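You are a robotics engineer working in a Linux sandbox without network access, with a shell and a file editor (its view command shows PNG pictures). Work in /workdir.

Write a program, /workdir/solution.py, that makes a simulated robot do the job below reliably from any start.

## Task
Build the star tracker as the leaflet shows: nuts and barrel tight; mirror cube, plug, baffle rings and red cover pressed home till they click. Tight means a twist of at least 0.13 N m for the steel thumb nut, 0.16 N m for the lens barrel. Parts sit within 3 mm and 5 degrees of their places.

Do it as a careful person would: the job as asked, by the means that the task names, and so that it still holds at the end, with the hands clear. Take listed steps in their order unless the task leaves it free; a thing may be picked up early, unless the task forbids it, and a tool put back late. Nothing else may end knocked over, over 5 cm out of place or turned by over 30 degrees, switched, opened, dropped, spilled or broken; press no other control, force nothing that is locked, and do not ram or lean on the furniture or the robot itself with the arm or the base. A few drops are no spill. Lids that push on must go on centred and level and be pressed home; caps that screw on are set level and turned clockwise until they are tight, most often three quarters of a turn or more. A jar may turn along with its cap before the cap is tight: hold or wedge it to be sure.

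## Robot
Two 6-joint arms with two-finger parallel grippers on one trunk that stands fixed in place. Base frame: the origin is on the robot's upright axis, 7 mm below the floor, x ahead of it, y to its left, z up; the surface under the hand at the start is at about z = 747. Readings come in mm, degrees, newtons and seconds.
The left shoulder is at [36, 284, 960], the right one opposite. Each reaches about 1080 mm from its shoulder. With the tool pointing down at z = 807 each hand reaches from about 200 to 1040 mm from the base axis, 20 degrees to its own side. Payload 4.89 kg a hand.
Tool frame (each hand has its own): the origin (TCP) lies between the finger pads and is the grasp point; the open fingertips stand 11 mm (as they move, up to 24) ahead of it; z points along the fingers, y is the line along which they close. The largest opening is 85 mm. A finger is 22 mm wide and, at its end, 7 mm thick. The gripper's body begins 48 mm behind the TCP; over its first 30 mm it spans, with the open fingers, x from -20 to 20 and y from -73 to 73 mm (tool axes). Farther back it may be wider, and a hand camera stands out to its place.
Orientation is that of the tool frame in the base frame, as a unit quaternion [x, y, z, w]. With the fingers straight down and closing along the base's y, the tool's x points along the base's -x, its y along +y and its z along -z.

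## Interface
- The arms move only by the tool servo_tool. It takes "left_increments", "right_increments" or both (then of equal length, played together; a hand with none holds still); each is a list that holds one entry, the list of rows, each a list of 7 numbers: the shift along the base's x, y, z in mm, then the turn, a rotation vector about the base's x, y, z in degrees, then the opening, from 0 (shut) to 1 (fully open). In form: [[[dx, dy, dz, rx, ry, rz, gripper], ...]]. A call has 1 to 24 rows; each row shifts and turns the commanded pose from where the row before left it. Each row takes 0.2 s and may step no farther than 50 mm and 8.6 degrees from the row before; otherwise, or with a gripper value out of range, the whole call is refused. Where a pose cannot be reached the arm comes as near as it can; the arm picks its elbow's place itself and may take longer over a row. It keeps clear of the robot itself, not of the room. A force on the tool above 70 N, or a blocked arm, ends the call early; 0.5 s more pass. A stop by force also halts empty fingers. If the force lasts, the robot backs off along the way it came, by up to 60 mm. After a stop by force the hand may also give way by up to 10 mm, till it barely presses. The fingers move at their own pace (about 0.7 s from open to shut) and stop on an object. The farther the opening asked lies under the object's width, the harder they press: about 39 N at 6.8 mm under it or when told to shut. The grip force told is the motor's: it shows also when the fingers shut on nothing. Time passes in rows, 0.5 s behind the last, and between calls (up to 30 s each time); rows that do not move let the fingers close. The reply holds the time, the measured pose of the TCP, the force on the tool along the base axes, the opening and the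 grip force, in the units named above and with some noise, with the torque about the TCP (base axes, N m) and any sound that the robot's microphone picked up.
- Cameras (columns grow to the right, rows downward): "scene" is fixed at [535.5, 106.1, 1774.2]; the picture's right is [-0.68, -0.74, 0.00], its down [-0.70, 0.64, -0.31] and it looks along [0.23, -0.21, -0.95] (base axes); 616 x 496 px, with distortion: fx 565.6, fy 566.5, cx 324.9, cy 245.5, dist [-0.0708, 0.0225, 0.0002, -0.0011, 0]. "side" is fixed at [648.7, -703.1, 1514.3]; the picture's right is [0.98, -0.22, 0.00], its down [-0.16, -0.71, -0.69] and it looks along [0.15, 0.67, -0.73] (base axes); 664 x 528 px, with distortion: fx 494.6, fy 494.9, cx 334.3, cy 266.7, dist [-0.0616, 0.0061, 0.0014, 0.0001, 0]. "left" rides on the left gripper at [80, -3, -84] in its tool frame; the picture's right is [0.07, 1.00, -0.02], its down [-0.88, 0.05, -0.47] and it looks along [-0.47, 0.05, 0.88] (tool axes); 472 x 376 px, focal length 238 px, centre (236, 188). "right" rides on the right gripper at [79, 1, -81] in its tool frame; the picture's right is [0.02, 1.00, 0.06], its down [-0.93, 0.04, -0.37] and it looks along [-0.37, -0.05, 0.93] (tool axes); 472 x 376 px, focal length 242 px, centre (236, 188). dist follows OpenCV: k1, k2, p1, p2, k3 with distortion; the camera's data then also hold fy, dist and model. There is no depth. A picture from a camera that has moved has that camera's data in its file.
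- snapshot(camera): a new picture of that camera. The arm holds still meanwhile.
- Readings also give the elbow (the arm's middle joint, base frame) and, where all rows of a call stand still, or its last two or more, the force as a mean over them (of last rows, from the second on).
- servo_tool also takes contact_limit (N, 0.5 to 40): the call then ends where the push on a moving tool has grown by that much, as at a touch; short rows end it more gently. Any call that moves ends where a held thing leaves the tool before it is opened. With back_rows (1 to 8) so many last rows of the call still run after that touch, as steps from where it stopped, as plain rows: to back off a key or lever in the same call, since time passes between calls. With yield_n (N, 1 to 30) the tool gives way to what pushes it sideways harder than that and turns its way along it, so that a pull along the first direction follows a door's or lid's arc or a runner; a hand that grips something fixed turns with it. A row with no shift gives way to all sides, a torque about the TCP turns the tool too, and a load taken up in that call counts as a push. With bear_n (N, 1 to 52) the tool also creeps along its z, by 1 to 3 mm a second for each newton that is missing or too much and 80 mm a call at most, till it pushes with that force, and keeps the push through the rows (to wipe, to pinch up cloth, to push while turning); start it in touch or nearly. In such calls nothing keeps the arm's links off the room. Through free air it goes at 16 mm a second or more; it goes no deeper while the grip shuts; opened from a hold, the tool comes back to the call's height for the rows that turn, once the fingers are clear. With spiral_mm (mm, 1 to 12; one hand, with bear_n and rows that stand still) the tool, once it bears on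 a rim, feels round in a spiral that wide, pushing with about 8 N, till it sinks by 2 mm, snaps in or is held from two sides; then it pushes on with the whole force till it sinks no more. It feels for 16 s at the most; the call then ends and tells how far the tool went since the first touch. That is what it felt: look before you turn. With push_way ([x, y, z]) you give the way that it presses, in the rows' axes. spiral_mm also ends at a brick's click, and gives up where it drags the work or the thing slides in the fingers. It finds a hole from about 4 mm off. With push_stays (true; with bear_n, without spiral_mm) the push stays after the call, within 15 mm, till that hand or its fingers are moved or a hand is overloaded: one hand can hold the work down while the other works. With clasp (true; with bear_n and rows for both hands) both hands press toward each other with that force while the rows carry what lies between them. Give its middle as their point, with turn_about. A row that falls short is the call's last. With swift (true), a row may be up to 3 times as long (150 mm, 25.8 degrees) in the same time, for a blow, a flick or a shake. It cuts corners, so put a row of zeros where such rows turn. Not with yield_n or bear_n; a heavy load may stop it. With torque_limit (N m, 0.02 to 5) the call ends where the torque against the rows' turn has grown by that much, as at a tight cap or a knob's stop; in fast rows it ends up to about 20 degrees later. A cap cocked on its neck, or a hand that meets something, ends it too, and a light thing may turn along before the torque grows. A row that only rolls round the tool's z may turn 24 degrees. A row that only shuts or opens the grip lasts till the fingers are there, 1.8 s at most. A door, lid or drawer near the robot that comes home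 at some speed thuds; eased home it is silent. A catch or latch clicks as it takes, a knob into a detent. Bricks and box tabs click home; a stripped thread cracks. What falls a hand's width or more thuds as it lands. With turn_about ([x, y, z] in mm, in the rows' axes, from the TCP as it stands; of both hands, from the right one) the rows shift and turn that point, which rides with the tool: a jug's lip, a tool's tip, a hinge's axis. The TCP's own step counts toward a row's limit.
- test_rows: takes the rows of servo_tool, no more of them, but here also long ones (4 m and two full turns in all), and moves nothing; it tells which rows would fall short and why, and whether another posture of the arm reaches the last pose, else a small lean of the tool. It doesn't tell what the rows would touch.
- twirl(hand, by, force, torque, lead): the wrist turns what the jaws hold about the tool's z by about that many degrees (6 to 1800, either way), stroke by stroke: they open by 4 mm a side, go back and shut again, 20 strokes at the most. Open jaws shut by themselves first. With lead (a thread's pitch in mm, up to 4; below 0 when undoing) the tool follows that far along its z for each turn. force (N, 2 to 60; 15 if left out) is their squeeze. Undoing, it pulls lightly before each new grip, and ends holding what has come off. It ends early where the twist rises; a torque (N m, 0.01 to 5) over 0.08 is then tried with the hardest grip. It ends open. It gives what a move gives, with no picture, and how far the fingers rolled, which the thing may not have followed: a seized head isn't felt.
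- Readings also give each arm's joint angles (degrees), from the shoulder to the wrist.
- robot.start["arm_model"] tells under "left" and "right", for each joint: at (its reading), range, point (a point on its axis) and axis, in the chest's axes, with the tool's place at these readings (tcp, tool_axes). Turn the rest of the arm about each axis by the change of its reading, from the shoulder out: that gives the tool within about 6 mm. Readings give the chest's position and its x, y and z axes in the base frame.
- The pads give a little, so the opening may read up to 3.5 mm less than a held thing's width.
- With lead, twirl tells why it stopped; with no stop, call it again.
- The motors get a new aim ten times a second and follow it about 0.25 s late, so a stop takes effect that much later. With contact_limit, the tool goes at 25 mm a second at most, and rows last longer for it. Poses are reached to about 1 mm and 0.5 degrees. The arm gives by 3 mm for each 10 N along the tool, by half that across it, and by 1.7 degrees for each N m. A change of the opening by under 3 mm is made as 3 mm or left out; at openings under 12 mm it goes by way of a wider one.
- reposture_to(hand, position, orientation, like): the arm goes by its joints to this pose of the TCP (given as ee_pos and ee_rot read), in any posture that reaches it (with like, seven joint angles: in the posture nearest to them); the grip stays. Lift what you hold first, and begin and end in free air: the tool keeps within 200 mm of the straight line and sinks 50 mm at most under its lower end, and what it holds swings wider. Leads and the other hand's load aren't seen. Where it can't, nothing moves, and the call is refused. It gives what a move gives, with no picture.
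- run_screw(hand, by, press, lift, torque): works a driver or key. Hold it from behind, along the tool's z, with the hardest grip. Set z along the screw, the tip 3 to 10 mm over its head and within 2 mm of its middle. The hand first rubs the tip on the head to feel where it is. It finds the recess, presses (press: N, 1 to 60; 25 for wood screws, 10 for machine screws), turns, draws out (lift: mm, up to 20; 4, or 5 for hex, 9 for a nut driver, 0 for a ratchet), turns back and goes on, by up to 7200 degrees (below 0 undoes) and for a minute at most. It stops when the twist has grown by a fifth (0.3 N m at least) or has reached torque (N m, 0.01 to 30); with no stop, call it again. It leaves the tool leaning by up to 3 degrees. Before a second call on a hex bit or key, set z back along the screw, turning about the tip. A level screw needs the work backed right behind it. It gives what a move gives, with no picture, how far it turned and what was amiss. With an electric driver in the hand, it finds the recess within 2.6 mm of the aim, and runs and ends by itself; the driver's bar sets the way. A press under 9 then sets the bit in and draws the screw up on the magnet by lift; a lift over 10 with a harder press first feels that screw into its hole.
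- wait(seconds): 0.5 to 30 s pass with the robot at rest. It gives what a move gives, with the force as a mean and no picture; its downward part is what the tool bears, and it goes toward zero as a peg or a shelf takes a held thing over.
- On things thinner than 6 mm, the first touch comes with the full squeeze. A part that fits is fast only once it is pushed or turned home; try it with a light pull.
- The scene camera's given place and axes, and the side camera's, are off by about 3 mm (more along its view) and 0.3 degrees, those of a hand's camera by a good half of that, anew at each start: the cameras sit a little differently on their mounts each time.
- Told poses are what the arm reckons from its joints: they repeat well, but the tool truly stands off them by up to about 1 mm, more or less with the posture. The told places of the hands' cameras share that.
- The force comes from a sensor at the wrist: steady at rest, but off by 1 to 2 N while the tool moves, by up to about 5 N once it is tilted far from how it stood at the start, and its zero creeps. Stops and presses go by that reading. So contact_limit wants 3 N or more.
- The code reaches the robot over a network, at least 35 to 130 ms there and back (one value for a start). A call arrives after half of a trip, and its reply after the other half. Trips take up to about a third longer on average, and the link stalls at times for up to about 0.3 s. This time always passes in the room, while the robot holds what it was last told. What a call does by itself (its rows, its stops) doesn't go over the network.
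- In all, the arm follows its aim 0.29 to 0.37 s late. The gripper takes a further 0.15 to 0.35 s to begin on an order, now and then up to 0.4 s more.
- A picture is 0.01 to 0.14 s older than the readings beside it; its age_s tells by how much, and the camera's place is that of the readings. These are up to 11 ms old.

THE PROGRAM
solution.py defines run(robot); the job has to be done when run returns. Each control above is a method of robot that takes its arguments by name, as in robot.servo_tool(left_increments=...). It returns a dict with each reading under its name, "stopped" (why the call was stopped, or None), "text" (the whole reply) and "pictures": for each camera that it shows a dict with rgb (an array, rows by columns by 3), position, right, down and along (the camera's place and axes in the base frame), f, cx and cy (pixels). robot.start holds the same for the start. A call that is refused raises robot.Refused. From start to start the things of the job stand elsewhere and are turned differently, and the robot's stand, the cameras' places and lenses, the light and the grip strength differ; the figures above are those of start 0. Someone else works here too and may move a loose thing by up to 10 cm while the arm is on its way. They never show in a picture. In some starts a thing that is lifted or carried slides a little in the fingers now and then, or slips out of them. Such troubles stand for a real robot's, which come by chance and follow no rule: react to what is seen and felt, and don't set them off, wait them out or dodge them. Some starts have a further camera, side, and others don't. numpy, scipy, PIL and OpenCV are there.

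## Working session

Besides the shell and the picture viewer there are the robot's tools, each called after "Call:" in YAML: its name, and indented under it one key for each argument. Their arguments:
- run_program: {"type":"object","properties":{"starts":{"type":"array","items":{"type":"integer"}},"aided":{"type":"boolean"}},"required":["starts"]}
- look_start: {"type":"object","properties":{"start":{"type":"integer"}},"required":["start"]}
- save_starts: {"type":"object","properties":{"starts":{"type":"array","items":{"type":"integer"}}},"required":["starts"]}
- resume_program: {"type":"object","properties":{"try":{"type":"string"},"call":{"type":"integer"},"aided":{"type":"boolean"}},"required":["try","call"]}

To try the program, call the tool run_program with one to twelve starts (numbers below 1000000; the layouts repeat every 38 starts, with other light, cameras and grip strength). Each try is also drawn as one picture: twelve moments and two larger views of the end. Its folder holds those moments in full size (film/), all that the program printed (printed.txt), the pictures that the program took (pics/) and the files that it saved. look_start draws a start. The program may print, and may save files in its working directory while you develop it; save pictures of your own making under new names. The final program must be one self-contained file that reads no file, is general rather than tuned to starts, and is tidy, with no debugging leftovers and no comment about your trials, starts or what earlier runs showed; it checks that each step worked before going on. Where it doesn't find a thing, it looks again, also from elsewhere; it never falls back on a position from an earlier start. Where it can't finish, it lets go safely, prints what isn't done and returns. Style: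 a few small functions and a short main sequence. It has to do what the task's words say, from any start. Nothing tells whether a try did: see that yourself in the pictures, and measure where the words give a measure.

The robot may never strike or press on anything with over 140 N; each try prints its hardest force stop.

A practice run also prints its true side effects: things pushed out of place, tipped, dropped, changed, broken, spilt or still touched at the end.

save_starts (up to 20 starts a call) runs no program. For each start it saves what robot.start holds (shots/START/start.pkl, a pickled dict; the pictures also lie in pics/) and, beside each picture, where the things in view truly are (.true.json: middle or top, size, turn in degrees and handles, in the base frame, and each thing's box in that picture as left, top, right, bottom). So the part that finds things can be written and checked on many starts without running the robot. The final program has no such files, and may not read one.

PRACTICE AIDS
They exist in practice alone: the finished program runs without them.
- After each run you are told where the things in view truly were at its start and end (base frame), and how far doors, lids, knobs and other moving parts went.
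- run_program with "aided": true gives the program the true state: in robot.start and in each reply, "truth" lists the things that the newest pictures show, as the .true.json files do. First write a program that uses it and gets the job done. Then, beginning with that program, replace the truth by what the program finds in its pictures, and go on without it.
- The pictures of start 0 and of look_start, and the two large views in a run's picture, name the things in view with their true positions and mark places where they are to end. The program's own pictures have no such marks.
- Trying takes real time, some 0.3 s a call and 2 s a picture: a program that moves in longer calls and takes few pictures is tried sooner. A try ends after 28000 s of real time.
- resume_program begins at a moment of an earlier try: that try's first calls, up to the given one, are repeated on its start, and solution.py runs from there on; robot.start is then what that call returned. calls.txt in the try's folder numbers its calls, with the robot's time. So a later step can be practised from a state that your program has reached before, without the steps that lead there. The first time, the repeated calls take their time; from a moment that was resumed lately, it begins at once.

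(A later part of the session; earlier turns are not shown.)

```bash
cd /workdir && wc -l src/*.py && cat src/c_vision.py
```

```text
  177 src/a_motion.py
  262 src/b_models.py
  337 src/c_vision.py
  256 src/d_bench.py
  309 src/e_handling.py
  265 src/f_fitting.py
 1606 total


# ---------------------------------------------------------------- seeing

class View:
    """A picture, its camera, and the bodies that stand in its way."""

    def __init__(self, picture, trim=None, screens=()):
        self.picture, self.screens = picture, list(screens)
        self.trim = np.zeros(6) if trim is None else trim
        self.told_axes = np.array([picture[k] for k in ("right", "down", "along")], float)
        self.image = cv2.GaussianBlur(np.asarray(picture["rgb"], np.float32), (0, 0), 0.6)
        self.edge_field = edge_field(self.image)

    axes = property(lambda self: Rot.from_rotvec(-self.trim[3:]).as_matrix() @ self.told_axes)
    eye = property(lambda self: self.picture["position"] + self.trim[:3] @ self.told_axes)

    def project(self, points):
        cam = self.picture
        q = (points - self.eye) @ self.axes.T
        x, y = (q[..., i] / np.maximum(q[..., 2], 1.0) for i in (0, 1))
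        if cam.get("dist") is not None:
            k1, k2, p1, p2, k3 = cam["dist"]
            r = np.minimum(x * x + y * y, 1.5)
            gain = 1 + r * (k1 + r * (k2 + r * k3))
            x, y = (x * gain + 2 * p1 * x * y + p2 * (r + 2 * x * x),
                    y * gain + 2 * p2 * x * y + p1 * (r + 2 * y * y))
        return np.stack([cam["f"] * x + cam["cx"], cam.get("fy", cam["f"]) * y + cam["cy"]], axis=-1) - 0.5

    def sample(self, pixels, image=None):
        pixels = pixels.astype(np.float32)
        return cv2.remap(self.image if image is None else image, pixels[..., 0], pixels[..., 1],
                         cv2.INTER_CUBIC, borderMode=cv2.BORDER_REPLICATE)

    def frames(self, pixels, margin=4):
        return np.all((pixels > margin) & (pixels < np.array(self.image.shape[1::-1]) - margin), axis=-1)

    def sees(self, points):
        seen = self.frames(self.project(points))
        for body in self.screens:
            seen &= ~body.hides(points, self.eye)
        return seen


def match_edges(body, view, span):
    """For the body's visible edge points: place, pixels moved per mm, miss in pixels, contrast."""
    points, ways = body.edges(view, 1.5)
    if not len(points):
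        return points, points, np.zeros(0), np.zeros(0)
    pixels = view.project(points)
    slope = np.stack([view.project(points + 0.1 * e) - pixels for e in np.eye(3)], axis=-1) / 0.1
    along = np.einsum("nij,nj->ni", slope, ways)
    along /= np.linalg.norm(along, axis=1, keepdims=True) + 1e-9
    normal = along[:, ::-1] * [1, -1]
    steps = np.arange(-span - 1.0, span + 1.01, 0.5)
    line = pixels[:, None] + steps[:, None] * normal[:, None]
    colours = np.mean([view.sample(line + k * along[:, None]) for k in (-1.2, 0, 1.2)], axis=0)
    contrast = np.linalg.norm(colours[:, 2:] - colours[:, :-2], axis=-1)
    before, here, after = contrast[:, :-2], contrast[:, 1:-1], contrast[:, 2:]
    merit = np.where((here >= before) & (here >= after), here, 0) * np.exp(-(steps[2:-2] / span) ** 2)
    best = np.arange(len(points)), merit.argmax(axis=1)
    shift = 0.25 * (after - before)[best] / np.maximum((2 * here - before - after)[best], 1e-6)
    miss = steps[2:-2][best[1]] + np.clip(shift, -0.25, 0.25)
    return points, np.einsum("ni,nij->nj", normal, slope), miss, np.where(merit[best] > 0, here[best], 0)


def edge_weight(miss, contrast, span):
    return contrast ** 2 / (contrast ** 2 + 12.0 ** 2) / (1 + (miss / (0.25 * span)) ** 2)


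def fit(body, views, shift=(3, 3, 0), tilt=(0, 0, 5), axes=np.eye(3), scale=0.0, trim=(0,) * 6,
        spans=(4, 3, 2, 2, 1.5, 1.5)):
    """Moves the body onto its edges in the views; gives the share of its edges that are there.

    shift (mm) and tilt (degrees) along the rows of `axes`, scale, and the camera's trim
    (in the same axes as the trim itself) say how uncertain each value is.
    """
    doubt = np.r_[shift, np.radians(tilt), scale, trim]
    total = np.zeros(13)
    for span in spans:
        rows, misses, contrasts = [], [], []
        for view in views:
            points, pull, miss, contrast = match_edges(body, view, span)
            arm = points - body.pos
            rows.append(np.c_[pull @ axes.T, np.cross(arm, pull) @ axes.T, (arm * pull).sum(axis=1) / body.scale,
                              -pull @ view.axes.T, -np.cross(points - view.eye, pull) @ view.axes.T])
            misses.append(miss)
            contrasts.append(contrast)
        rows, miss, contrast = np.vstack(rows) * doubt, np.concatenate(misses), np.concatenate(contrasts)
        if len(miss) < 8:
            return 0.0
        weighted = rows.T * edge_weight(miss, contrast, span)
        step = np.linalg.solve(weighted @ rows + np.eye(13), weighted @ miss - total)
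        total += step
        step *= doubt
        body.pos = body.pos + step[:3] @ axes
        body.rot = Rot.from_rotvec(step[3:6] @ axes) * body.rot
        body.scale += step[6]
        views[0].trim += step[7:]
    return float(np.mean((np.abs(miss) < 0.8) & (contrast > 6)))


def alignment(body, views):
    """How well the edges in the views run along the body's own; mere texture gives about zero."""
    marks = [0.0]
    for view in views:
        points, ways = body.edges(view, 1.5)
        if len(points):
            pixels = view.project(points)
            angles = 2 * np.arctan2(*(view.project(points + ways) - pixels).T)
            cos, sin = (view.sample(pixels[None], field)[0] for field in view.edge_field)
            marks += list(cos * np.cos(angles) + sin * np.sin(angles))
    return max(0.0, np.mean(marks))


def best_offer(offers):
    return max(offers, key=lambda offer: offer[0], default=(0.0, None))


def best_fit(body, view, offsets=AROUND, **options):
    """Fits from several first guesses, as edges that run side by side can mislead: (support, body)."""
    guesses = [Body(body.shape, body.at(offset), body.rot, body.scale) for offset in offsets]
    return best_offer((fit(guess, [view], **options), guess) for guess in guesses)


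HUES = {"red": (0, 25, 0.45), "gold": (44, 22, 0.25), "green": (138, 40, 0.25), "blue": (221, 20, 0.55),
        "purple": (268, 24, 0.35)}


def ramp(value, low, high):
    return np.clip((value - low) / (high - low), 0, 1)


def likeness(image, colour):
    """For each pixel, how well it passes for the colour (0 to 1)."""
    hue, saturation, value = cv2.split(cv2.cvtColor(np.clip(image, 1, 255) / 255, cv2.COLOR_RGB2HSV))
    saturation *= value / (value + 0.03)
    if colour in HUES:
        middle, spread, vivid = HUES[colour]
        return np.exp(-(wrap(hue - middle) / spread) ** 4) * ramp(saturation, 0.6 * vivid, 1.2 * vivid)
    shade = {"steel": ramp(value, 0.2, 0.6), "black": ramp(value, 0.6, 0.15)}.get(colour, 1.0)
    return ramp(saturation, 0.5, 0.25) * shade


def edge_field(image):
    """Edge directions, as cosine and sine of the doubled angle; they fade where contrast is low."""
    dx, dy = (cv2.Sobel(image, cv2.CV_32F, *order, scale=1 / 8) for order in ((0, 1), (1, 0)))
    xx, yy, xy = (dx * dx).sum(axis=2), (dy * dy).sum(axis=2), (dx * dy).sum(axis=2)
    return (yy - xx) / (xx + yy + 30), -2 * xy / (xx + yy + 30)


def level_grid(centre, half, cell, z):
    steps = np.arange(-int(half / cell), int(half / cell) + 1) * cell
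    return np.stack(np.meshgrid(centre[0] + steps, centre[1] + steps, [z], indexing="ij"), axis=-1)[:, :, 0]


def correlate(field, kernel):
    return cv2.filter2D(field.astype(np.float32), -1, kernel.astype(np.float32), borderType=cv2.BORDER_CONSTANT)


def peaks(field, apart, count):
    found = np.argwhere((field == ndimage.maximum_filter(field, int(apart))) & (field > 0.03))
    return [tuple(p) for p in found[np.argsort(-field[tuple(found.T)])[:count]]]


def face_kernels(face, covers, pose, cell):
    """Templates of a top face seen from above: two for its outline, one for its colour."""
    grid = level_grid((0, 0), pose.scale * face.radius + 6, cell, 0)
    points, ways = face.rim(cell / 2)
    spots = tuple((np.round(pose.at(points)[:, :2] / cell).astype(int) + len(grid) // 2).T)
    x, y, _ = pose.rot.apply(ways).T
    kernels = np.zeros((3, *grid.shape[:2]))
    np.add.at(kernels[0], spots, (x * x - y * y) / len(x))
    np.add.at(kernels[1], spots, 2 * x * y / len(x))
    local = pose.local(grid.reshape(-1, 3)).reshape(grid.shape)
    gap = face.gap_to(local)
    inside = np.all([gap < 0] + [other.gap_to(local) > 0 for other in covers], axis=0)
    around = (gap > 2) & (gap < 6)
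    kernels[2] = inside / max(1, inside.sum()) - (face.colour != "mirror") * 0.6 * around / around.sum()
    return kernels


def score_maps(shape, view, grid, scale, cell, blend=False):
    """Yields each yaw with the shape's score all over the grid; blended, one score for all yaws."""
    faces, layers = shape.faces, []
    for face in faces:
        pixels = view.project(grid + scale * face.high * UP)
        image = view.sample(pixels)
        layers.append(np.array([*edge_field(image), likeness(image, face.colour)]) * view.frames(pixels, 1))
    yaws = np.arange(0, shape.period or 1, max(4.0, np.degrees(1.5 * cell / shape.radius)))
    templates = [[face_kernels(face, faces[i + 1:], Body(shape, np.zeros(3), turn(yaw), scale), cell)
                  for i, face in enumerate(faces)] for yaw in yaws[::1 + blend]]
    if blend:
        templates = [[np.mean(kernels, axis=0) for kernels in zip(*templates)]]
    for yaw, template in zip(yaws, templates):
        terms = []
        for face, layer, kernels in zip(faces, layers, template):
            terms.append(correlate(layer[0], kernels[0]) + correlate(layer[1], kernels[1]) + 0.2 * blend)
            if face.colour != "any":
                terms.append(correlate(layer[2], kernels[2]))
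        yield yaw, np.prod(np.clip(terms, 0.02, 1), axis=0) ** (1 / len(terms))


def search(shape, view, centres, slack, floor, scale, cell, count=1):
    """The likeliest places, within `slack` of the centres, of a shape standing on `floor`: (score, body)."""
    half = shape.radius + slack + 6
    grid = np.vstack([level_grid(centre, half, cell, floor) for centre in centres])
    best, best_yaw = 0, 0
    for yaw, score in score_maps(shape, view, grid, scale, cell):
        best, best_yaw = np.maximum(best, score), np.where(score > best, yaw, best_yaw)
    best = best * np.tile(np.abs(level_grid((0, 0), half, cell, 0)).max(axis=-1) <= slack, (len(centres), 1))
    return [(float(best[p]), Body(shape, grid[p], turn(best_yaw[p]), scale)) for p in peaks(best, 24 / cell, count)]


def attitudes(shape):
    """The ways in which a shape may come to lie: any for a round one, else leaning by up to 40 degrees."""
    leans = [Rot.from_rotvec(np.arccos(z) * heading(137.5 * i)) for i, z in enumerate(np.linspace(1, -1, 140))
             if z > 0.75 or not shape.period]
    return [lean * turn(yaw) for lean in leans for yaw in np.arange(0, shape.period or 1, min(20, 600 / shape.radius))]


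def edge_bins(view):
    """For each pixel and each of eight directions, how clearly an edge nearby runs that way."""
    cos, sin = view.edge_field
    bins = np.dstack([np.maximum(0, cos * np.cos(a) + sin * np.sin(a)) ** 2 for a in np.arange(8) * np.pi / 4])
    bins = cv2.GaussianBlur(cv2.dilate(bins, np.ones((5, 5))), (0, 0), 1.5)
    return bins - 0.5 * bins.mean(axis=-1, keepdims=True)


def wall_points(body):
    """A few points inside the wall of a body's first solid, which show its colour from any side."""
    foot, top = np.split(body.at(body.shape.solids[0].skin()), 2)
    return 0.45 * (foot + top)[::len(top) // 6] + 0.1 * body.middle


def colour_match(body, views):
    wall = wall_points(body)
    colours = np.hstack([view.sample(view.project(wall)[None])[:, view.sees(wall)] for view in views])
    return likeness(colours, body.shape.solids[0].colour).mean() if colours.size else 0.0


def rough_scores(body, shifts, view, bins, colours):
    """How well the body's edges and colour suit a view after each of the shifts."""
    def cells(points):
        pixels = view.project(points + shifts[:, None]).round().astype(int)
        return tuple(np.clip(pixels[..., 1 - i], 0, colours.shape[i] - 1) for i in (0, 1))

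    points, ways = body.shape.edges(body.local(view.eye), 3)
    chosen = np.linspace(0, len(points) - 1, 32).astype(int)
    points, ways = body.at(points[chosen]), body.rot.apply(ways[chosen])
    across, down = (view.project(points + ways) - view.project(points)).T
    edges = bins[(*cells(points), (np.arctan2(across, down) * 8 / np.pi).round().astype(int) % 8)].mean(axis=1)
    colour = colours[cells(wall_points(body))].mean(axis=1)
    return edges * (0.3 + colour) * view.frames(view.project(body.middle + shifts))


def search_tumbled(shape, views, spots, scale, count):
    """The likeliest poses of a shape that lies in any attitude, its lowest point level with one of the spots."""
    fields = [(view, edge_bins(view), likeness(view.image, shape.solids[0].plan.colour)) for view in views]
    centre, bodies = spots.mean(axis=0), [Body(shape, np.zeros(3), rot, scale) for rot in attitudes(shape)]
    for body in bodies:
        body.pos = centre - np.r_[body.middle[:2], body.skin[:, 2].min()]
    scores = np.array([sum(rough_scores(body, spots - centre, *field) for field in fields) for body in bodies])
    for _ in range(count):
        i, j = np.unravel_index(scores.argmax(), scores.shape)
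        yield bodies[i].carried(spots[j] - centre, turn(0))
        close = np.linalg.norm(spots - spots[j], axis=1) < 16
        scores[:, close] *= 0.96
        scores[i, close] = 0


def knurl_strength(barrel, views):
    """How much the brightness ripples where a barrel in this pose has its knurl."""
    ripples = [0.0]
    for view, height in product(views, np.linspace(KNURL.low, KNURL.high, 3)):
        ring = barrel.at(KNURL.rim(0.7)[0] + height * UP)
        shade = view.sample(view.project(ring)[None])[0].mean(axis=-1)
        ripples += list(np.abs(np.diff(shade, 2))[(view.sees(ring) & ~barrel.hides(ring, view.eye))[1:-1]])
    return np.mean(ripples)


def large_patches(mask, share):
    """The patches of a mask that have at least this share of the largest one's area."""
    labels, _ = ndimage.label(mask)
    areas = np.bincount(labels.ravel())
    areas[0] = 0
    return (areas >= max(1, share * areas.max()))[labels]


def hull_of(mask):
    filled = np.zeros(mask.shape, np.uint8)
    if mask.any():
        cv2.fillConvexPoly(filled, cv2.convexHull(np.argwhere(mask)[:, ::-1]), 1)
    return filled > 0


class TableMap:
    """The table from above, as a fixed camera shows it."""
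    CELL = 1.8

    def __init__(self, view, height):
        self.view, self.grid = view, level_grid((840, 0), 900, self.CELL, height)[260:-260]
        pixels = view.project(self.grid)
        image = np.clip(view.sample(pixels), 0, 255) * view.frames(pixels, 1)[..., None]
        red, green, blue = cv2.split(np.log(cv2.GaussianBlur(image, (0, 0), 1.0) + 1))
        tint = np.dstack([red - green, 1.6 * (blue - green)])
        mat = np.median(tint[(red < green - 0.2) & (blue < green + 0.15)], axis=0)
        alike = (np.linalg.norm(tint - mat, axis=-1) < 0.45 * np.linalg.norm(mat)) & (tint[..., 1] < mat[1] + 0.3)
        self.bare = large_patches(ndimage.binary_opening(alike, iterations=2), 0.05)
        self.top = hull_of(self.bare)
        pale = self.top & ~self.bare & (np.abs(blue - red) < 0.5) & (red > np.median(green[self.bare]) - 0.2)
        pale = ndimage.binary_fill_holes(ndimage.binary_closing(pale, iterations=3))
        self.leaflet = hull_of(large_patches(ndimage.binary_opening(pale, iterations=8), 1.0))
        self.to_edge, self.to_leaflet = self.distance_to(~self.top), self.distance_to(self.leaflet)

    def distance_to(self, mask):
        return cv2.distanceTransform((~mask).astype(np.uint8), cv2.DIST_L2, 5) * self.CELL

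    def read(self, field, points):
        index = np.round((np.asarray(points)[..., :2] - self.grid[0, 0, :2]) / self.CELL).astype(int)
        return field[tuple(np.moveaxis(np.clip(index, 0, np.array(field.shape) - 1), -1, 0))]

    def trays(self, housing):
        beside = housing.gaps(self.grid.reshape(-1, 3))[0].min(axis=0).reshape(self.bare.shape)
        covered = self.top & ~self.bare & ~self.leaflet & (beside > 10)
        labels, count = ndimage.label(ndimage.binary_opening(ndimage.binary_fill_holes(covered), iterations=10))
        boxes = [cv2.minAreaRect(self.grid[labels == i + 1][:, :2].astype(np.float32)) for i in range(count)]
        return [Body(tray_shape(np.array(sides) - 1), [*middle, housing.pos[2]], turn(yaw))
                for middle, sides, yaw in boxes if min(sides) > 140]

    def find(self, shape, floor, scale, count=6):
        """The likeliest places of a shape on the table: (score, body)."""
        grid = self.grid * [1, 1, 0] + floor * UP
        _, rough = next(score_maps(shape, self.view, grid, scale, self.CELL, blend=True))
        spots = peaks(rough * (self.distance_to(self.top) < 15) * ~self.leaflet, 24 / self.CELL, count if shape.radius > 40 else 3 * count)
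        return search(shape, self.view, [grid[p] for p in spots], 6 + shape.radius / 6, floor, scale,
                      1.2 + shape.radius / 80, count) if spots else []
```

```bash
cd /workdir && cat src/d_bench.py
```

```text
# ---------------------------------------------------------------- the hands and the bench

class Hand(Arm):
    """An arm with its camera and what it holds."""

    def __init__(self, robot, name):
        super().__init__(robot, name)
        self.rest = np.array([450, np.sign(self.shoulder[1]) * 550, 1000.0])
        self.trim = np.zeros(6)
        self.part = self.load = self.squeezed = None

    held = property(lambda self: self.load.carried(self.pos, self.rot))
    grip_pitch = property(lambda self: slant(self.load.rot.apply(-UP)))
    resting = property(lambda self: np.linalg.norm(self.pos - self.rest) < 30)

    def view(self):
        picture = self.robot.snapshot(camera=self.name)["pictures"][self.name]
        return View(picture, self.trim, [Body(gripper_shape(self.width), self.pos, self.rot)])

    def points(self):
        """The undersides of the gripper and its load, in the tool's frame."""
        if self.part is None:
            return np.vstack([gripper_points(self.width), gripper_points(self.opening)])
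        return np.vstack([gripper_points(self.width), self.load.skin])

    def pose_for(self, pos, rot):
        """The tool's pose that gives the load this pose."""
        rot = rot * self.load.rot.inv()
        return pos - rot.apply(self.load.pos), rot

    def has_load(self):
        return self.part is not None and abs(self.width - self.squeezed) < 3


def overlap(a, b):
    """Whether two bodies claim the same room."""
    return max(-one.gaps(other.at(other.shape.solids[0].plan.rim(4)[0] * share))[0].min()
               for one, other in ((a, b), (b, a)) for share in (0.3, 1)) > 5


def spread_out(offers, apart):
    """The places of the offers, best first, but for those too near to a better one."""
    places = []
    for _, body in sorted(offers, key=lambda offer: -offer[0]):
        if all(level_distance(body.pos, place) > apart for place in places):
            places.append(body.pos)
    return places


def lookalikes(part):
    return next((parts for parts in (NUTS, CELLS, RINGS) if part in parts), [part])


class Bench:
    """What is known of the table and of the things on it."""

    def __init__(self, robot):
        self.robot, self.hands = robot, [Hand(robot, "left"), Hand(robot, "right")]
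        self.table, self.scale, self.scene_trim = ROUGH_TABLE, ROUGH_SCALE, np.zeros(6)
        self.map, self.trays, self.bodies, self.surveyed = None, [], {}, False
        self.to_do, self.clues, self.snags = list(STEPS), {}, []
        self.seated = self.fitter = None

    housing = property(lambda self: self.bodies[HOUSING.name])
    clicked = property(lambda self: sum(hand.clicks for hand in self.hands) > 0)

    def floor(self, pos):
        inside = any(Solid.gap_to(tray.shape.solids[0], tray.local(pos)) < 0 for tray in self.trays)
        return self.table + TRAY_FLOOR * inside

    def obstacles(self, near, but=None):
        return self.trays + [body.block() for name, body in self.bodies.items()
                             if name != but and level_distance(body.pos, near) < body.shape.radius + 170]

    def clearance(self, points, but=None):
        """The least distance from the points to anything on the table."""
        lean = 0.5 * np.maximum(0, points[:, 2] - self.table)
        gaps = [np.maximum(beside, 3 * above).min()
                for beside, above in (body.gaps(points) for body in self.obstacles(points[0], but))]
        return min(gaps + [(self.map.read(self.map.to_leaflet, points) + lean).min() - 5])

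    def headroom(self, points):
        """How far the points may sink before they are level with something near them."""
        heights = [above[beside < 16] for beside, above in (body.gaps(points) for body in self.obstacles(points[0]))]
        return np.concatenate(heights + [points[:, 2] - self.table - TRAY_FLOOR]).min()

    def travel(self, hand, pos, rot):
        """Moves a hand to a pose over whatever stands on the way; a load is carried low."""
        way = [(hand.pos, hand.rot)] + hand.poses_between((hand.pos, hand.rot), (pos, rot), 30)
        points, margin = hand.points(), 25 if hand.part is None else 12
        need = ndimage.maximum_filter1d([p[2] + margin - self.headroom(p + r.apply(points)) for p, r in way], 3)
        need = np.minimum(np.maximum.accumulate(need), np.maximum.accumulate(need[::-1])[::-1])
        need = np.maximum(need, min(hand.pos[2], pos[2]))
        cruise = self.table + CRUISE * (hand.part is None and len(way) > 3)
        slope = 20.0 * np.arange(len(way))
        wish = np.maximum(cruise, np.maximum(hand.pos[2] - slope, pos[2] - slope[::-1]))
        way = [(next((high for high in (np.r_[p[:2], z] for z in np.arange(most, least, -10)) if hand.reaches(high, r, 4)),
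                     np.r_[p[:2], least]), r) for (p, r), least, most in zip(way, need, wish)]
        hand.follow(way[:1] + way + way[-1:] + [(pos, rot)])

    def park(self, but=None):
        for hand in self.hands:
            if hand is not but and not hand.resting:
                self.travel(hand, hand.rest, tool(0))

    def photograph(self, camera="scene"):
        self.park()
        picture = self.robot.snapshot(camera=camera)["pictures"][camera]
        return TableMap(View(picture, self.scene_trim if camera == "scene" else None), self.table + 8)

    def look_round(self, hand, spot, heights):
        """Views of a spot from four sides, from as near to those heights over it as the hand gets."""
        self.park(but=hand)
        hand.opening, views = FULL_OPENING, []
        bearing = hand.posture(spot, DOWN)[1]
        for swing, height in zip((120, 40, -40, -120), heights):
            pos, rot = spot + height * UP, tool(bearing + swing)
            for _ in range(60):
                pos[2] += max(0, 25 - self.headroom(pos + rot.apply(hand.points())))
                pos -= 10 * heading(bearing) * (not hand.reaches(pos, rot))
            self.travel(hand, pos, rot)
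            views.append(hand.view())
        return views

    def is_possible(self, body):
        """Whether a loose part could be there: within reach, and not a picture on the leaflet."""
        return (self.map.read(self.map.to_leaflet, body.middle) > 0
                and any(level_distance(body.pos, hand.shoulder) < 1150 for hand in self.hands))

    def sightings(self, table_map, part):
        """What looks like a part on a map, a tray being the likelier place: (score, body)."""
        offers = table_map.find(part.shape, self.table + TRAY_FLOOR, self.scale, 12)
        for _, body in offers:
            body.pos[2] = self.floor(body.pos)
        return [(score * (1 if body.pos[2] > self.table else 0.6), body) for score, body in offers
                if self.is_possible(body)]

    def is_free(self, body):
        return not any(overlap(body, other) for other in self.bodies.values())

    def survey(self, table_map):
        """Shares out the free sightings on a map among the loose parts whose place is not known."""
        for family in FAMILIES:
            parts = [part for part in family if part in self.to_do and part.name not in self.bodies]
            offers = [[offer for offer in self.sightings(table_map, part) if self.is_free(offer[1])] for part in parts]
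            places = spread_out(sum(offers, []), 15)
            table = [[best_offer(offer for offer in row if level_distance(offer[1].pos, place) < 7.5)
                      for place in places] for row in offers]
            scores = np.reshape([score for row in table for score, _ in row], (len(parts), len(places)))
            for i, j in zip(*linear_sum_assignment(np.log(scores + 0.1), maximize=True)):
                if scores[i, j]:
                    self.bodies[parts[i].name] = table[i][j][1]
        self.surveyed = True

    def spot(self, shape, view, near, slack):
        """Looks for a shape in a close view: (score, body)."""
        offers = search(shape, view, [near], slack, near[2], self.scale, 0.6 + shape.radius / 100, 2)
        fits = [(score, *best_fit(body, view)) for score, body in offers]
        return best_offer((np.sqrt(score * support), body) for score, support, body in fits)

    def inspect(self, view, part):
        """Measures a part and what lies round it from close by."""
        near = self.bodies[part.name].pos
        for tray in self.trays:
            if level_distance(tray.pos, near) < 250:
                fit(tray, [view], (4, 4, 0), (0, 0, 1), spans=(10, 7, 4, 3))
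        for name, body in list(self.bodies.items()):
            if name not in (part.name, HOUSING.name) and level_distance(body.pos, near) < body.shape.radius + 55:
                score, found = self.spot(body.shape, view, body.pos, 10)
                if score > SURE:
                    self.bodies[name] = found
        score, found, best = best_offer((*self.spot(other.shape, view, near, 15), other)
                                        for other in lookalikes(part) if other in self.to_do)
        if score < SURE:
            self.lose(part, near)
            raise Trouble(f"the {part.name} is not where it seemed to be")
        if best.shape is not part.shape:
            self.lose(part, self.bodies.get(best.name, found).pos)
            self.bodies[best.name] = found
            raise Trouble(f"the {best.name} was taken for the {part.name}")
        self.bodies[part.name] = found

    def lose(self, part, near):
        """Forgets where a part lies, but for a place to look for it."""
        self.bodies.pop(part.name, None)
        self.clues[part.shape] = near

    def resting_spots(self, part, near):
        """Where the underside of a part may have come to rest: on the ground, on another thing or in its seat."""
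        ground = level_grid(near, 112, 4, self.table).reshape(-1, 3)
        spots = np.vstack([ground + height * UP for height in np.arange(2, 180, 6)])
        borne, free = spots[:, 2] < self.table + 3, True
        for body in self.obstacles(near):
            beside, above = body.gaps(spots)
            borne |= ((beside < 0.7 * part.shape.radius) & (np.abs(above + 4.5) < 7.5)).any(axis=0)
            free &= ((beside > 0) | (above > -12)).all(axis=0)
        return np.vstack([spots[borne & free], self.housing.at(part.seat)])

    def credit(self, part, body, views):
        """Fits a guess at a part's pose to the views; gives how far it can be believed: (score, body)."""
        score = fit(body, views, **ANY_ATTITUDE) * ramp(alignment(body, views), 0, 0.5)
        lowest = min(body.skin, key=lambda point: point[2])
        score -= 0.04 * max(0, self.floor(lowest) - lowest[2] - 1.5)
        score -= 0.07 * sum(level_distance(pos, body.middle) < 20 for pos, _ in self.snags)
        score -= 0.2 * any(np.linalg.norm(body.middle - self.bodies[other.name].middle) < 7
                           for other in lookalikes(part) if other.name in self.bodies)
        if part in CELLS:
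            score *= ramp(colour_match(body, views), 0.05, 0.3)
        built = [self.housing.at(other.seat) for other in lookalikes(part) if other not in self.to_do]
        return score * self.is_possible(body) * all(np.linalg.norm(body.pos - seat) > 5 for seat in built), body

    def examine(self, part, near):
        """Looks from four sides for a part that may lie in any attitude: (score, body)."""
        near = np.r_[near[:2], self.table]
        hand = min(self.hands, key=lambda hand: level_distance(hand.shoulder, near) + 80 * hand.resting)
        views = self.look_round(hand, near, [95] * 4)
        shape, spots = part.shape, self.resting_spots(part, near)
        guesses = list(search_tumbled(shape, views, spots, self.scale, 80 if shape.radius < 30 else 40))
        guesses += [body for view in views[1:3] for _, body in
                    search(shape, view, [near], 112, self.table + 2, self.scale, 0.8 + shape.radius / 80, 3)]
        score, body = best_offer(self.credit(part, guess, views) for guess in guesses)
        if part is BARREL:
            body = max(body, body.flipped(), key=lambda barrel: knurl_strength(barrel, views))
        elif not shape.period:
            score, body = best_offer([(score, body), self.credit(part, body.flipped(), views)])
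        floor = self.floor(body.pos)
        if body.lean < 5 and abs(body.pos[2] - floor) < 2.5:
            body = Body(shape, np.r_[body.pos[:2], floor], turn(body.yaw), self.scale)
        return score, body

    def places_to_look(self, part):
        """Where a part was last, where the fixed cameras see something like it, and the trays."""
        if part.shape in self.clues:
            yield self.clues[part.shape]
        for camera in ("scene", "side"):
            if camera in self.robot.start["pictures"]:
                offers = self.sightings(self.photograph(camera), part)
                yield from spread_out([(score * (1 + self.is_free(body)), body) for score, body in offers], 80)[:2]
        yield from (tray.pos for tray in self.trays)

    def find(self, part):
        """Looks for a lost part until it is seen clearly, or else wherever it might be."""
        score, body = 0.0, None
        for near in self.places_to_look(part):
            score, body = best_offer([(score, body), self.examine(part, near)])
            if score > 0.6:
                break
        if score < 0.52:
            raise Trouble(f"the {part.name} cannot be seen")
        self.bodies = {name: other for name, other in self.bodies.items()
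                       if name == HOUSING.name or np.linalg.norm(other.middle - body.middle) > 7}
        self.bodies[part.name] = body
        if any(other.name not in self.bodies for other in self.to_do):
            self.survey(self.photograph())
```

```bash
cd /workdir && cat src/f_fitting.py
```

```text
# ---------------------------------------------------------------- fitting

def seat_pose(bench, hand):
    """The tool's pose with its load in the seat, turned as little as the part allows."""
    part, housing = hand.part, bench.housing
    poses = [hand.pose_for(housing.at(part.seat), housing.rot * turn(part.yaw + yaw))
             for yaw in range(0, 360, part.shape.period or 180)]
    return min(poses, key=lambda pose: (pose[1] * tool(housing.yaw + 170).inv()).magnitude())


def check_load(hand, view):
    """Looks how the load sits in the fingers, and allows for it if it has slid down."""
    if not hand.has_load():
        raise Trouble(f"the {hand.part.name} slipped out")
    held = hand.held
    options = dict(shift=(0, 0.5, 2), tilt=(0.5, 2, 0.5), scale=0.02, axes=hand.rot.as_matrix().T, spans=WIDE_SPANS)
    support, seen = best_fit(held, view, AROUND[:1], **options)
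    slid_support, slid = best_fit(held, view, np.outer((-3, -6), UP), **options)
    if slid_support > support + 0.15:
        support, seen = slid_support, slid
    slide = held.pos[2] - seen.pos[2]
    if support < 0.5 or slide < -2.5 or np.degrees((seen.rot * held.rot.inv()).magnitude()) > 6:
        raise Trouble(f"the {hand.part.name} sits askew in the fingers")
    if slide > 2.2:
        hand.load.pos[2] += slide


def line_up(bench, hand, way):
    """Holds the load just short of its seat, which it enters along `way`; gives the tool's place at the seat."""
    entry = hand.part.entry * bench.scale
    for _ in range(3):
        aim, rot = seat_pose(bench, hand)
        bench.travel(hand, aim - (entry + 12) * way + 12 * UP, rot)
        view = hand.view()
        check_load(hand, view)
        view.screens.append(hand.held)
        if not check_housing(bench, view):
            _, seen = best_offer(bench.photograph().find(bench.housing.shape, bench.table, bench.scale))
            bench.bodies[HOUSING.name] = seen or bench.housing
            continue
        pos, rot = seat_pose(bench, hand)
        if level_distance(pos, aim) < 15:
            for gap in (12, 7, 3):
                hand.move(pos - (entry + gap) * way, rot, 8)
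            return pos
    raise Trouble("the housing is not where it was")


def dip(hand, depth):
    """Lowers the load till it bears; gives the level way from its axis to where it bears."""
    force, torque = hand.force, hand.torque
    hand.touch((depth - 4 - hand.pos[2]) * UP)
    hand.press(8)
    torque = hand.torque - torque - np.cross(hand.held.pos - hand.pos, hand.force - force) / 1000
    return unit(np.cross(UP, torque))


def lower_into_seat(bench, hand):
    """Finds the seat by touch. The baffle would not stand a push from the side, so there the load is only dipped."""
    part, aim = hand.part, line_up(bench, hand, -UP)
    depth, clear = aim[2] + part.proud * bench.scale, aim[2] + part.entry * bench.scale + 3

    def is_in():
        return hand.pos[2] < depth + 2.5 or bench.clicked

    caught = dip(hand, depth)
    for _ in range(6 * (part in BAFFLE)):
        if not is_in():
            aim = aim - 0.6 * caught
            hand.move(np.r_[aim[:2], max(clear, hand.pos[2] + 2)], step=5)
            caught = dip(hand, depth)
    if not is_in():
        hand.press(20 if part.clicks else 10, -UP, spiral_mm=3)
    if not is_in() or not hand.has_load():
        hand.move(np.r_[hand.pos[:2], max(clear, hand.pos[2]) + 3], step=5)
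        raise Trouble(f"the {part.name} did not go in")


def stroke(hand, angle, rate, limit):
    """Grips, turns clockwise and lets go; gives whether the twist rose to the limit, and the twist borne at rest."""
    gap = hand.opening
    hand.roll(min(angle, 158 - hand.posture(hand.pos, hand.rot)[2]), 22)
    hand.jaws(0)
    stopped = hand.roll(-angle, rate, torque_limit=limit)
    wound = hand.torque[2]
    hand.jaws(gap)
    return "torque" in (stopped or ""), hand.torque[2] - wound


def screw_down(bench, hand, part):
    """Runs a part down its thread quickly, then tightens it slowly; tells whether it ends tight."""
    grip = part.grips[0]
    hand.jaws(grip.width * bench.scale + 8)
    hand.move(*grip_pose(bench.seated, grip, hand.yaw, 0), step=8)
    if not any(stroke(hand, 315, 20, SNUG)[0] for _ in range(14)):
        return False
    stroke(hand, 50, 3, TIGHT)
    return (any(stroke(hand, 30, 2, TIGHT)[1] > part.twist + 0.025 for _ in range(3))
            or stroke(hand, 30, 2, part.twist + 0.02)[0])


def press_home(bench, hand, part):
    """Rests the fingertips on a part in its seat and presses if it has not clicked; gives how much too high it stands."""
    width = part.grips[0].width
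    height = max(solid.high for solid in part.shape.solids if abs(2 * solid.half[1] - width) < 1)
    opening = 0 if part in (CUBE, COVER) else max(12, width * bench.scale - 13)
    top = bench.seated.at([0, 0, height]) + tip_lead(opening) * UP
    hand.move(np.r_[top[:2], max(top[2], hand.pos[2] + height - part.grips[0].tip) + 7], step=10)
    hand.jaws(opening)
    hand.touch(top - 5 * UP - hand.pos, step=2)
    excess = hand.pos[2] - top[2]
    for force in (27, 36, 45, 52):
        if part.clicks and not bench.clicked and -3 < hand.pos[2] - top[2] < 7:
            hand.press(force)
    hand.opening += 4
    hand.move(hand.pos + 15 * UP, step=15)
    return excess


def set_in(bench, hand, part):
    """Puts the load into its seat from above and lets go of it."""
    lower_into_seat(bench, hand)
    sliding = hand.pos[2] - 7
    for force in (18, 27, 36, 45):
        if part.clicks and not bench.clicked and hand.pos[2] > sliding:
            hand.press(force)
    if part.twist:
        hand.roll(-90, 15, torque_limit=0.1)
    hand.relax()
    release(bench, hand)


def release(bench, hand):
    seat = np.r_[hand.held.pos[:2], bench.housing.at(hand.part.seat)[2]]
    bench.fitter, bench.seated = hand, Body(hand.part.shape, seat, bench.housing.rot, bench.scale)
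    hand.part = None
    hand.jaws(hand.width + 8)


def push_plug(bench, hand, way):
    """Pushes the plug, straight and ever harder, while the other hand backs the housing; then lets go."""
    backer, unloaded = bench.hands[1], hand.force
    backer.opening = 24
    bench.travel(backer, *backing_pose(bench.housing, 6))
    backer.touch(-9 * way, 3, 1)
    hand.touch(12 * way, 3, 1)
    for force in (8, 16, 25, 33, 40, 46, 52, 52):
        if not bench.clicked:
            aside = hand.force - unloaded
            hand.press(force, way, 0.25 * (aside - (aside @ way) * way))
    hand.relax()
    backer.move(backer.pos + 10 * way)
    bench.park(but=hand)
    release(bench, hand)
    hand.move(hand.pos + 50 * UP, step=10)


def plug_in(bench, hand, part):
    way = heading(bench.housing.yaw + part.yaw)
    line_up(bench, hand, way)
    push_plug(bench, hand, way)


def plug_in_again(bench, hand, part):
    """Grips a plug that has not clicked afresh; pushes it on if it is half in, else lines it up anew."""
    grip, hand.opening = part.grips[0], FULL_OPENING
    bench.lose(part, bench.seated.pos)
    bench.seated = None
    bench.travel(hand, bench.housing.at(part.seat) + 90 * UP, hand.rot)
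    view = hand.view()
    check_housing(bench, view)
    seat = Body(part.shape, bench.housing.at(part.seat), turn(bench.housing.yaw + part.yaw), bench.scale)
    support, body = best_fit(seat, view, np.outer((0, -3, -6, -9), (1, 0, 0)))
    if support < 0.5:
        raise Trouble("the plug is not at its socket")
    width = grip.width * bench.scale
    seize(bench, part, body, Grasp(0, hand, *grip_pose(body, grip, seat.yaw, 0), width, width + 10, True))
    if level_distance(body.pos, seat.pos) < 4.5:
        return push_plug(bench, hand, heading(seat.yaw))
    hand.move(hand.pos - 12 * heading(seat.yaw), step=3)
    return plug_in(bench, hand, part)


def take_back(bench, hand, part, excess):
    """Takes a part that sits too high out of its seat again."""
    body, bench.seated = bench.seated.carried(excess * UP, turn(0)), None
    width = part.grips[0].width * bench.scale
    hand.roll(-150 - hand.posture(hand.pos, hand.rot)[2], 22)
    grasp = Grasp(0, hand, *grip_pose(body, part.grips[0], body.yaw + 90 * np.ceil((hand.yaw - body.yaw) / 90), 0),
                  width, width + 12, True)
    seize(bench, part, body, grasp)
    if part.twist:
        hand.roll(150 - hand.posture(hand.pos, hand.rot)[2], 15)
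    if hand.touch(8 * UP):
        release(bench, hand)


def make_fast(bench, hand, part):
    """Screws or presses a part in its seat home; tells whether it is there and holds."""
    tight = not part.twist or screw_down(bench, hand, part)
    excess = press_home(bench, hand, part)
    if part.clicks and bench.clicked:
        return True
    if excess > 1.8:
        take_back(bench, hand, part, excess)
    elif excess < -2.5:
        bench.seated = None
    return tight and -2.5 < excess < (0.7 if part.clicks else 1.8)


def build_in(bench, part):
    if bench.seated is None:
        hand = fetch(bench, part)
        (plug_in if part is PLUG else set_in)(bench, hand, part)
    elif part is PLUG and not bench.clicked:
        plug_in_again(bench, bench.fitter, part)
    if not (bench.clicked if part is PLUG else make_fast(bench, bench.fitter, part)):
        raise Trouble(f"the {part.name} is not home")
    bench.seated, bench.snags = None, []
    for hand in bench.hands:
        hand.clicks = 0
    bench.housing.shape = Shape(360, *bench.housing.shape.solids, *(s.moved(*part.seat) for s in part.shape.solids))


def recover(bench):
    """Empties the hands and lifts them clear; what they held is looked at afresh."""
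    for hand in bench.hands:
        if hand.resting:
            continue
        hand.play([STILL])
        part, near = hand.part, hand.pos
        if hand.has_load() and hand.held.pos[2] > bench.table + 5:
            near = put_aside(bench, hand)
        else:
            hand.part = None
            hand.jaws(hand.width + 8)
            hand.move(hand.pos + 30 * UP, step=10)
        if part is not None:
            bench.lose(part, near)


def attempt(bench, step, *arguments):
    for _ in range(ATTEMPTS):
        try:
            step(bench, *arguments)
            return True
        except Trouble as trouble:
            print("Trying again:", trouble)
        try:
            recover(bench)
        except Trouble as trouble:
            print("While letting go:", trouble)
    return False


def run(robot):
    bench = Bench(robot)
    if attempt(bench, set_up):
        while bench.to_do and attempt(bench, build_in, bench.to_do[0]):
            bench.to_do.pop(0)
    attempt(bench, Bench.park)
    missing = ", ".join(part.name for part in bench.to_do)
    print(f"Not done: {missing}" if missing else "The star tracker is built.")
```

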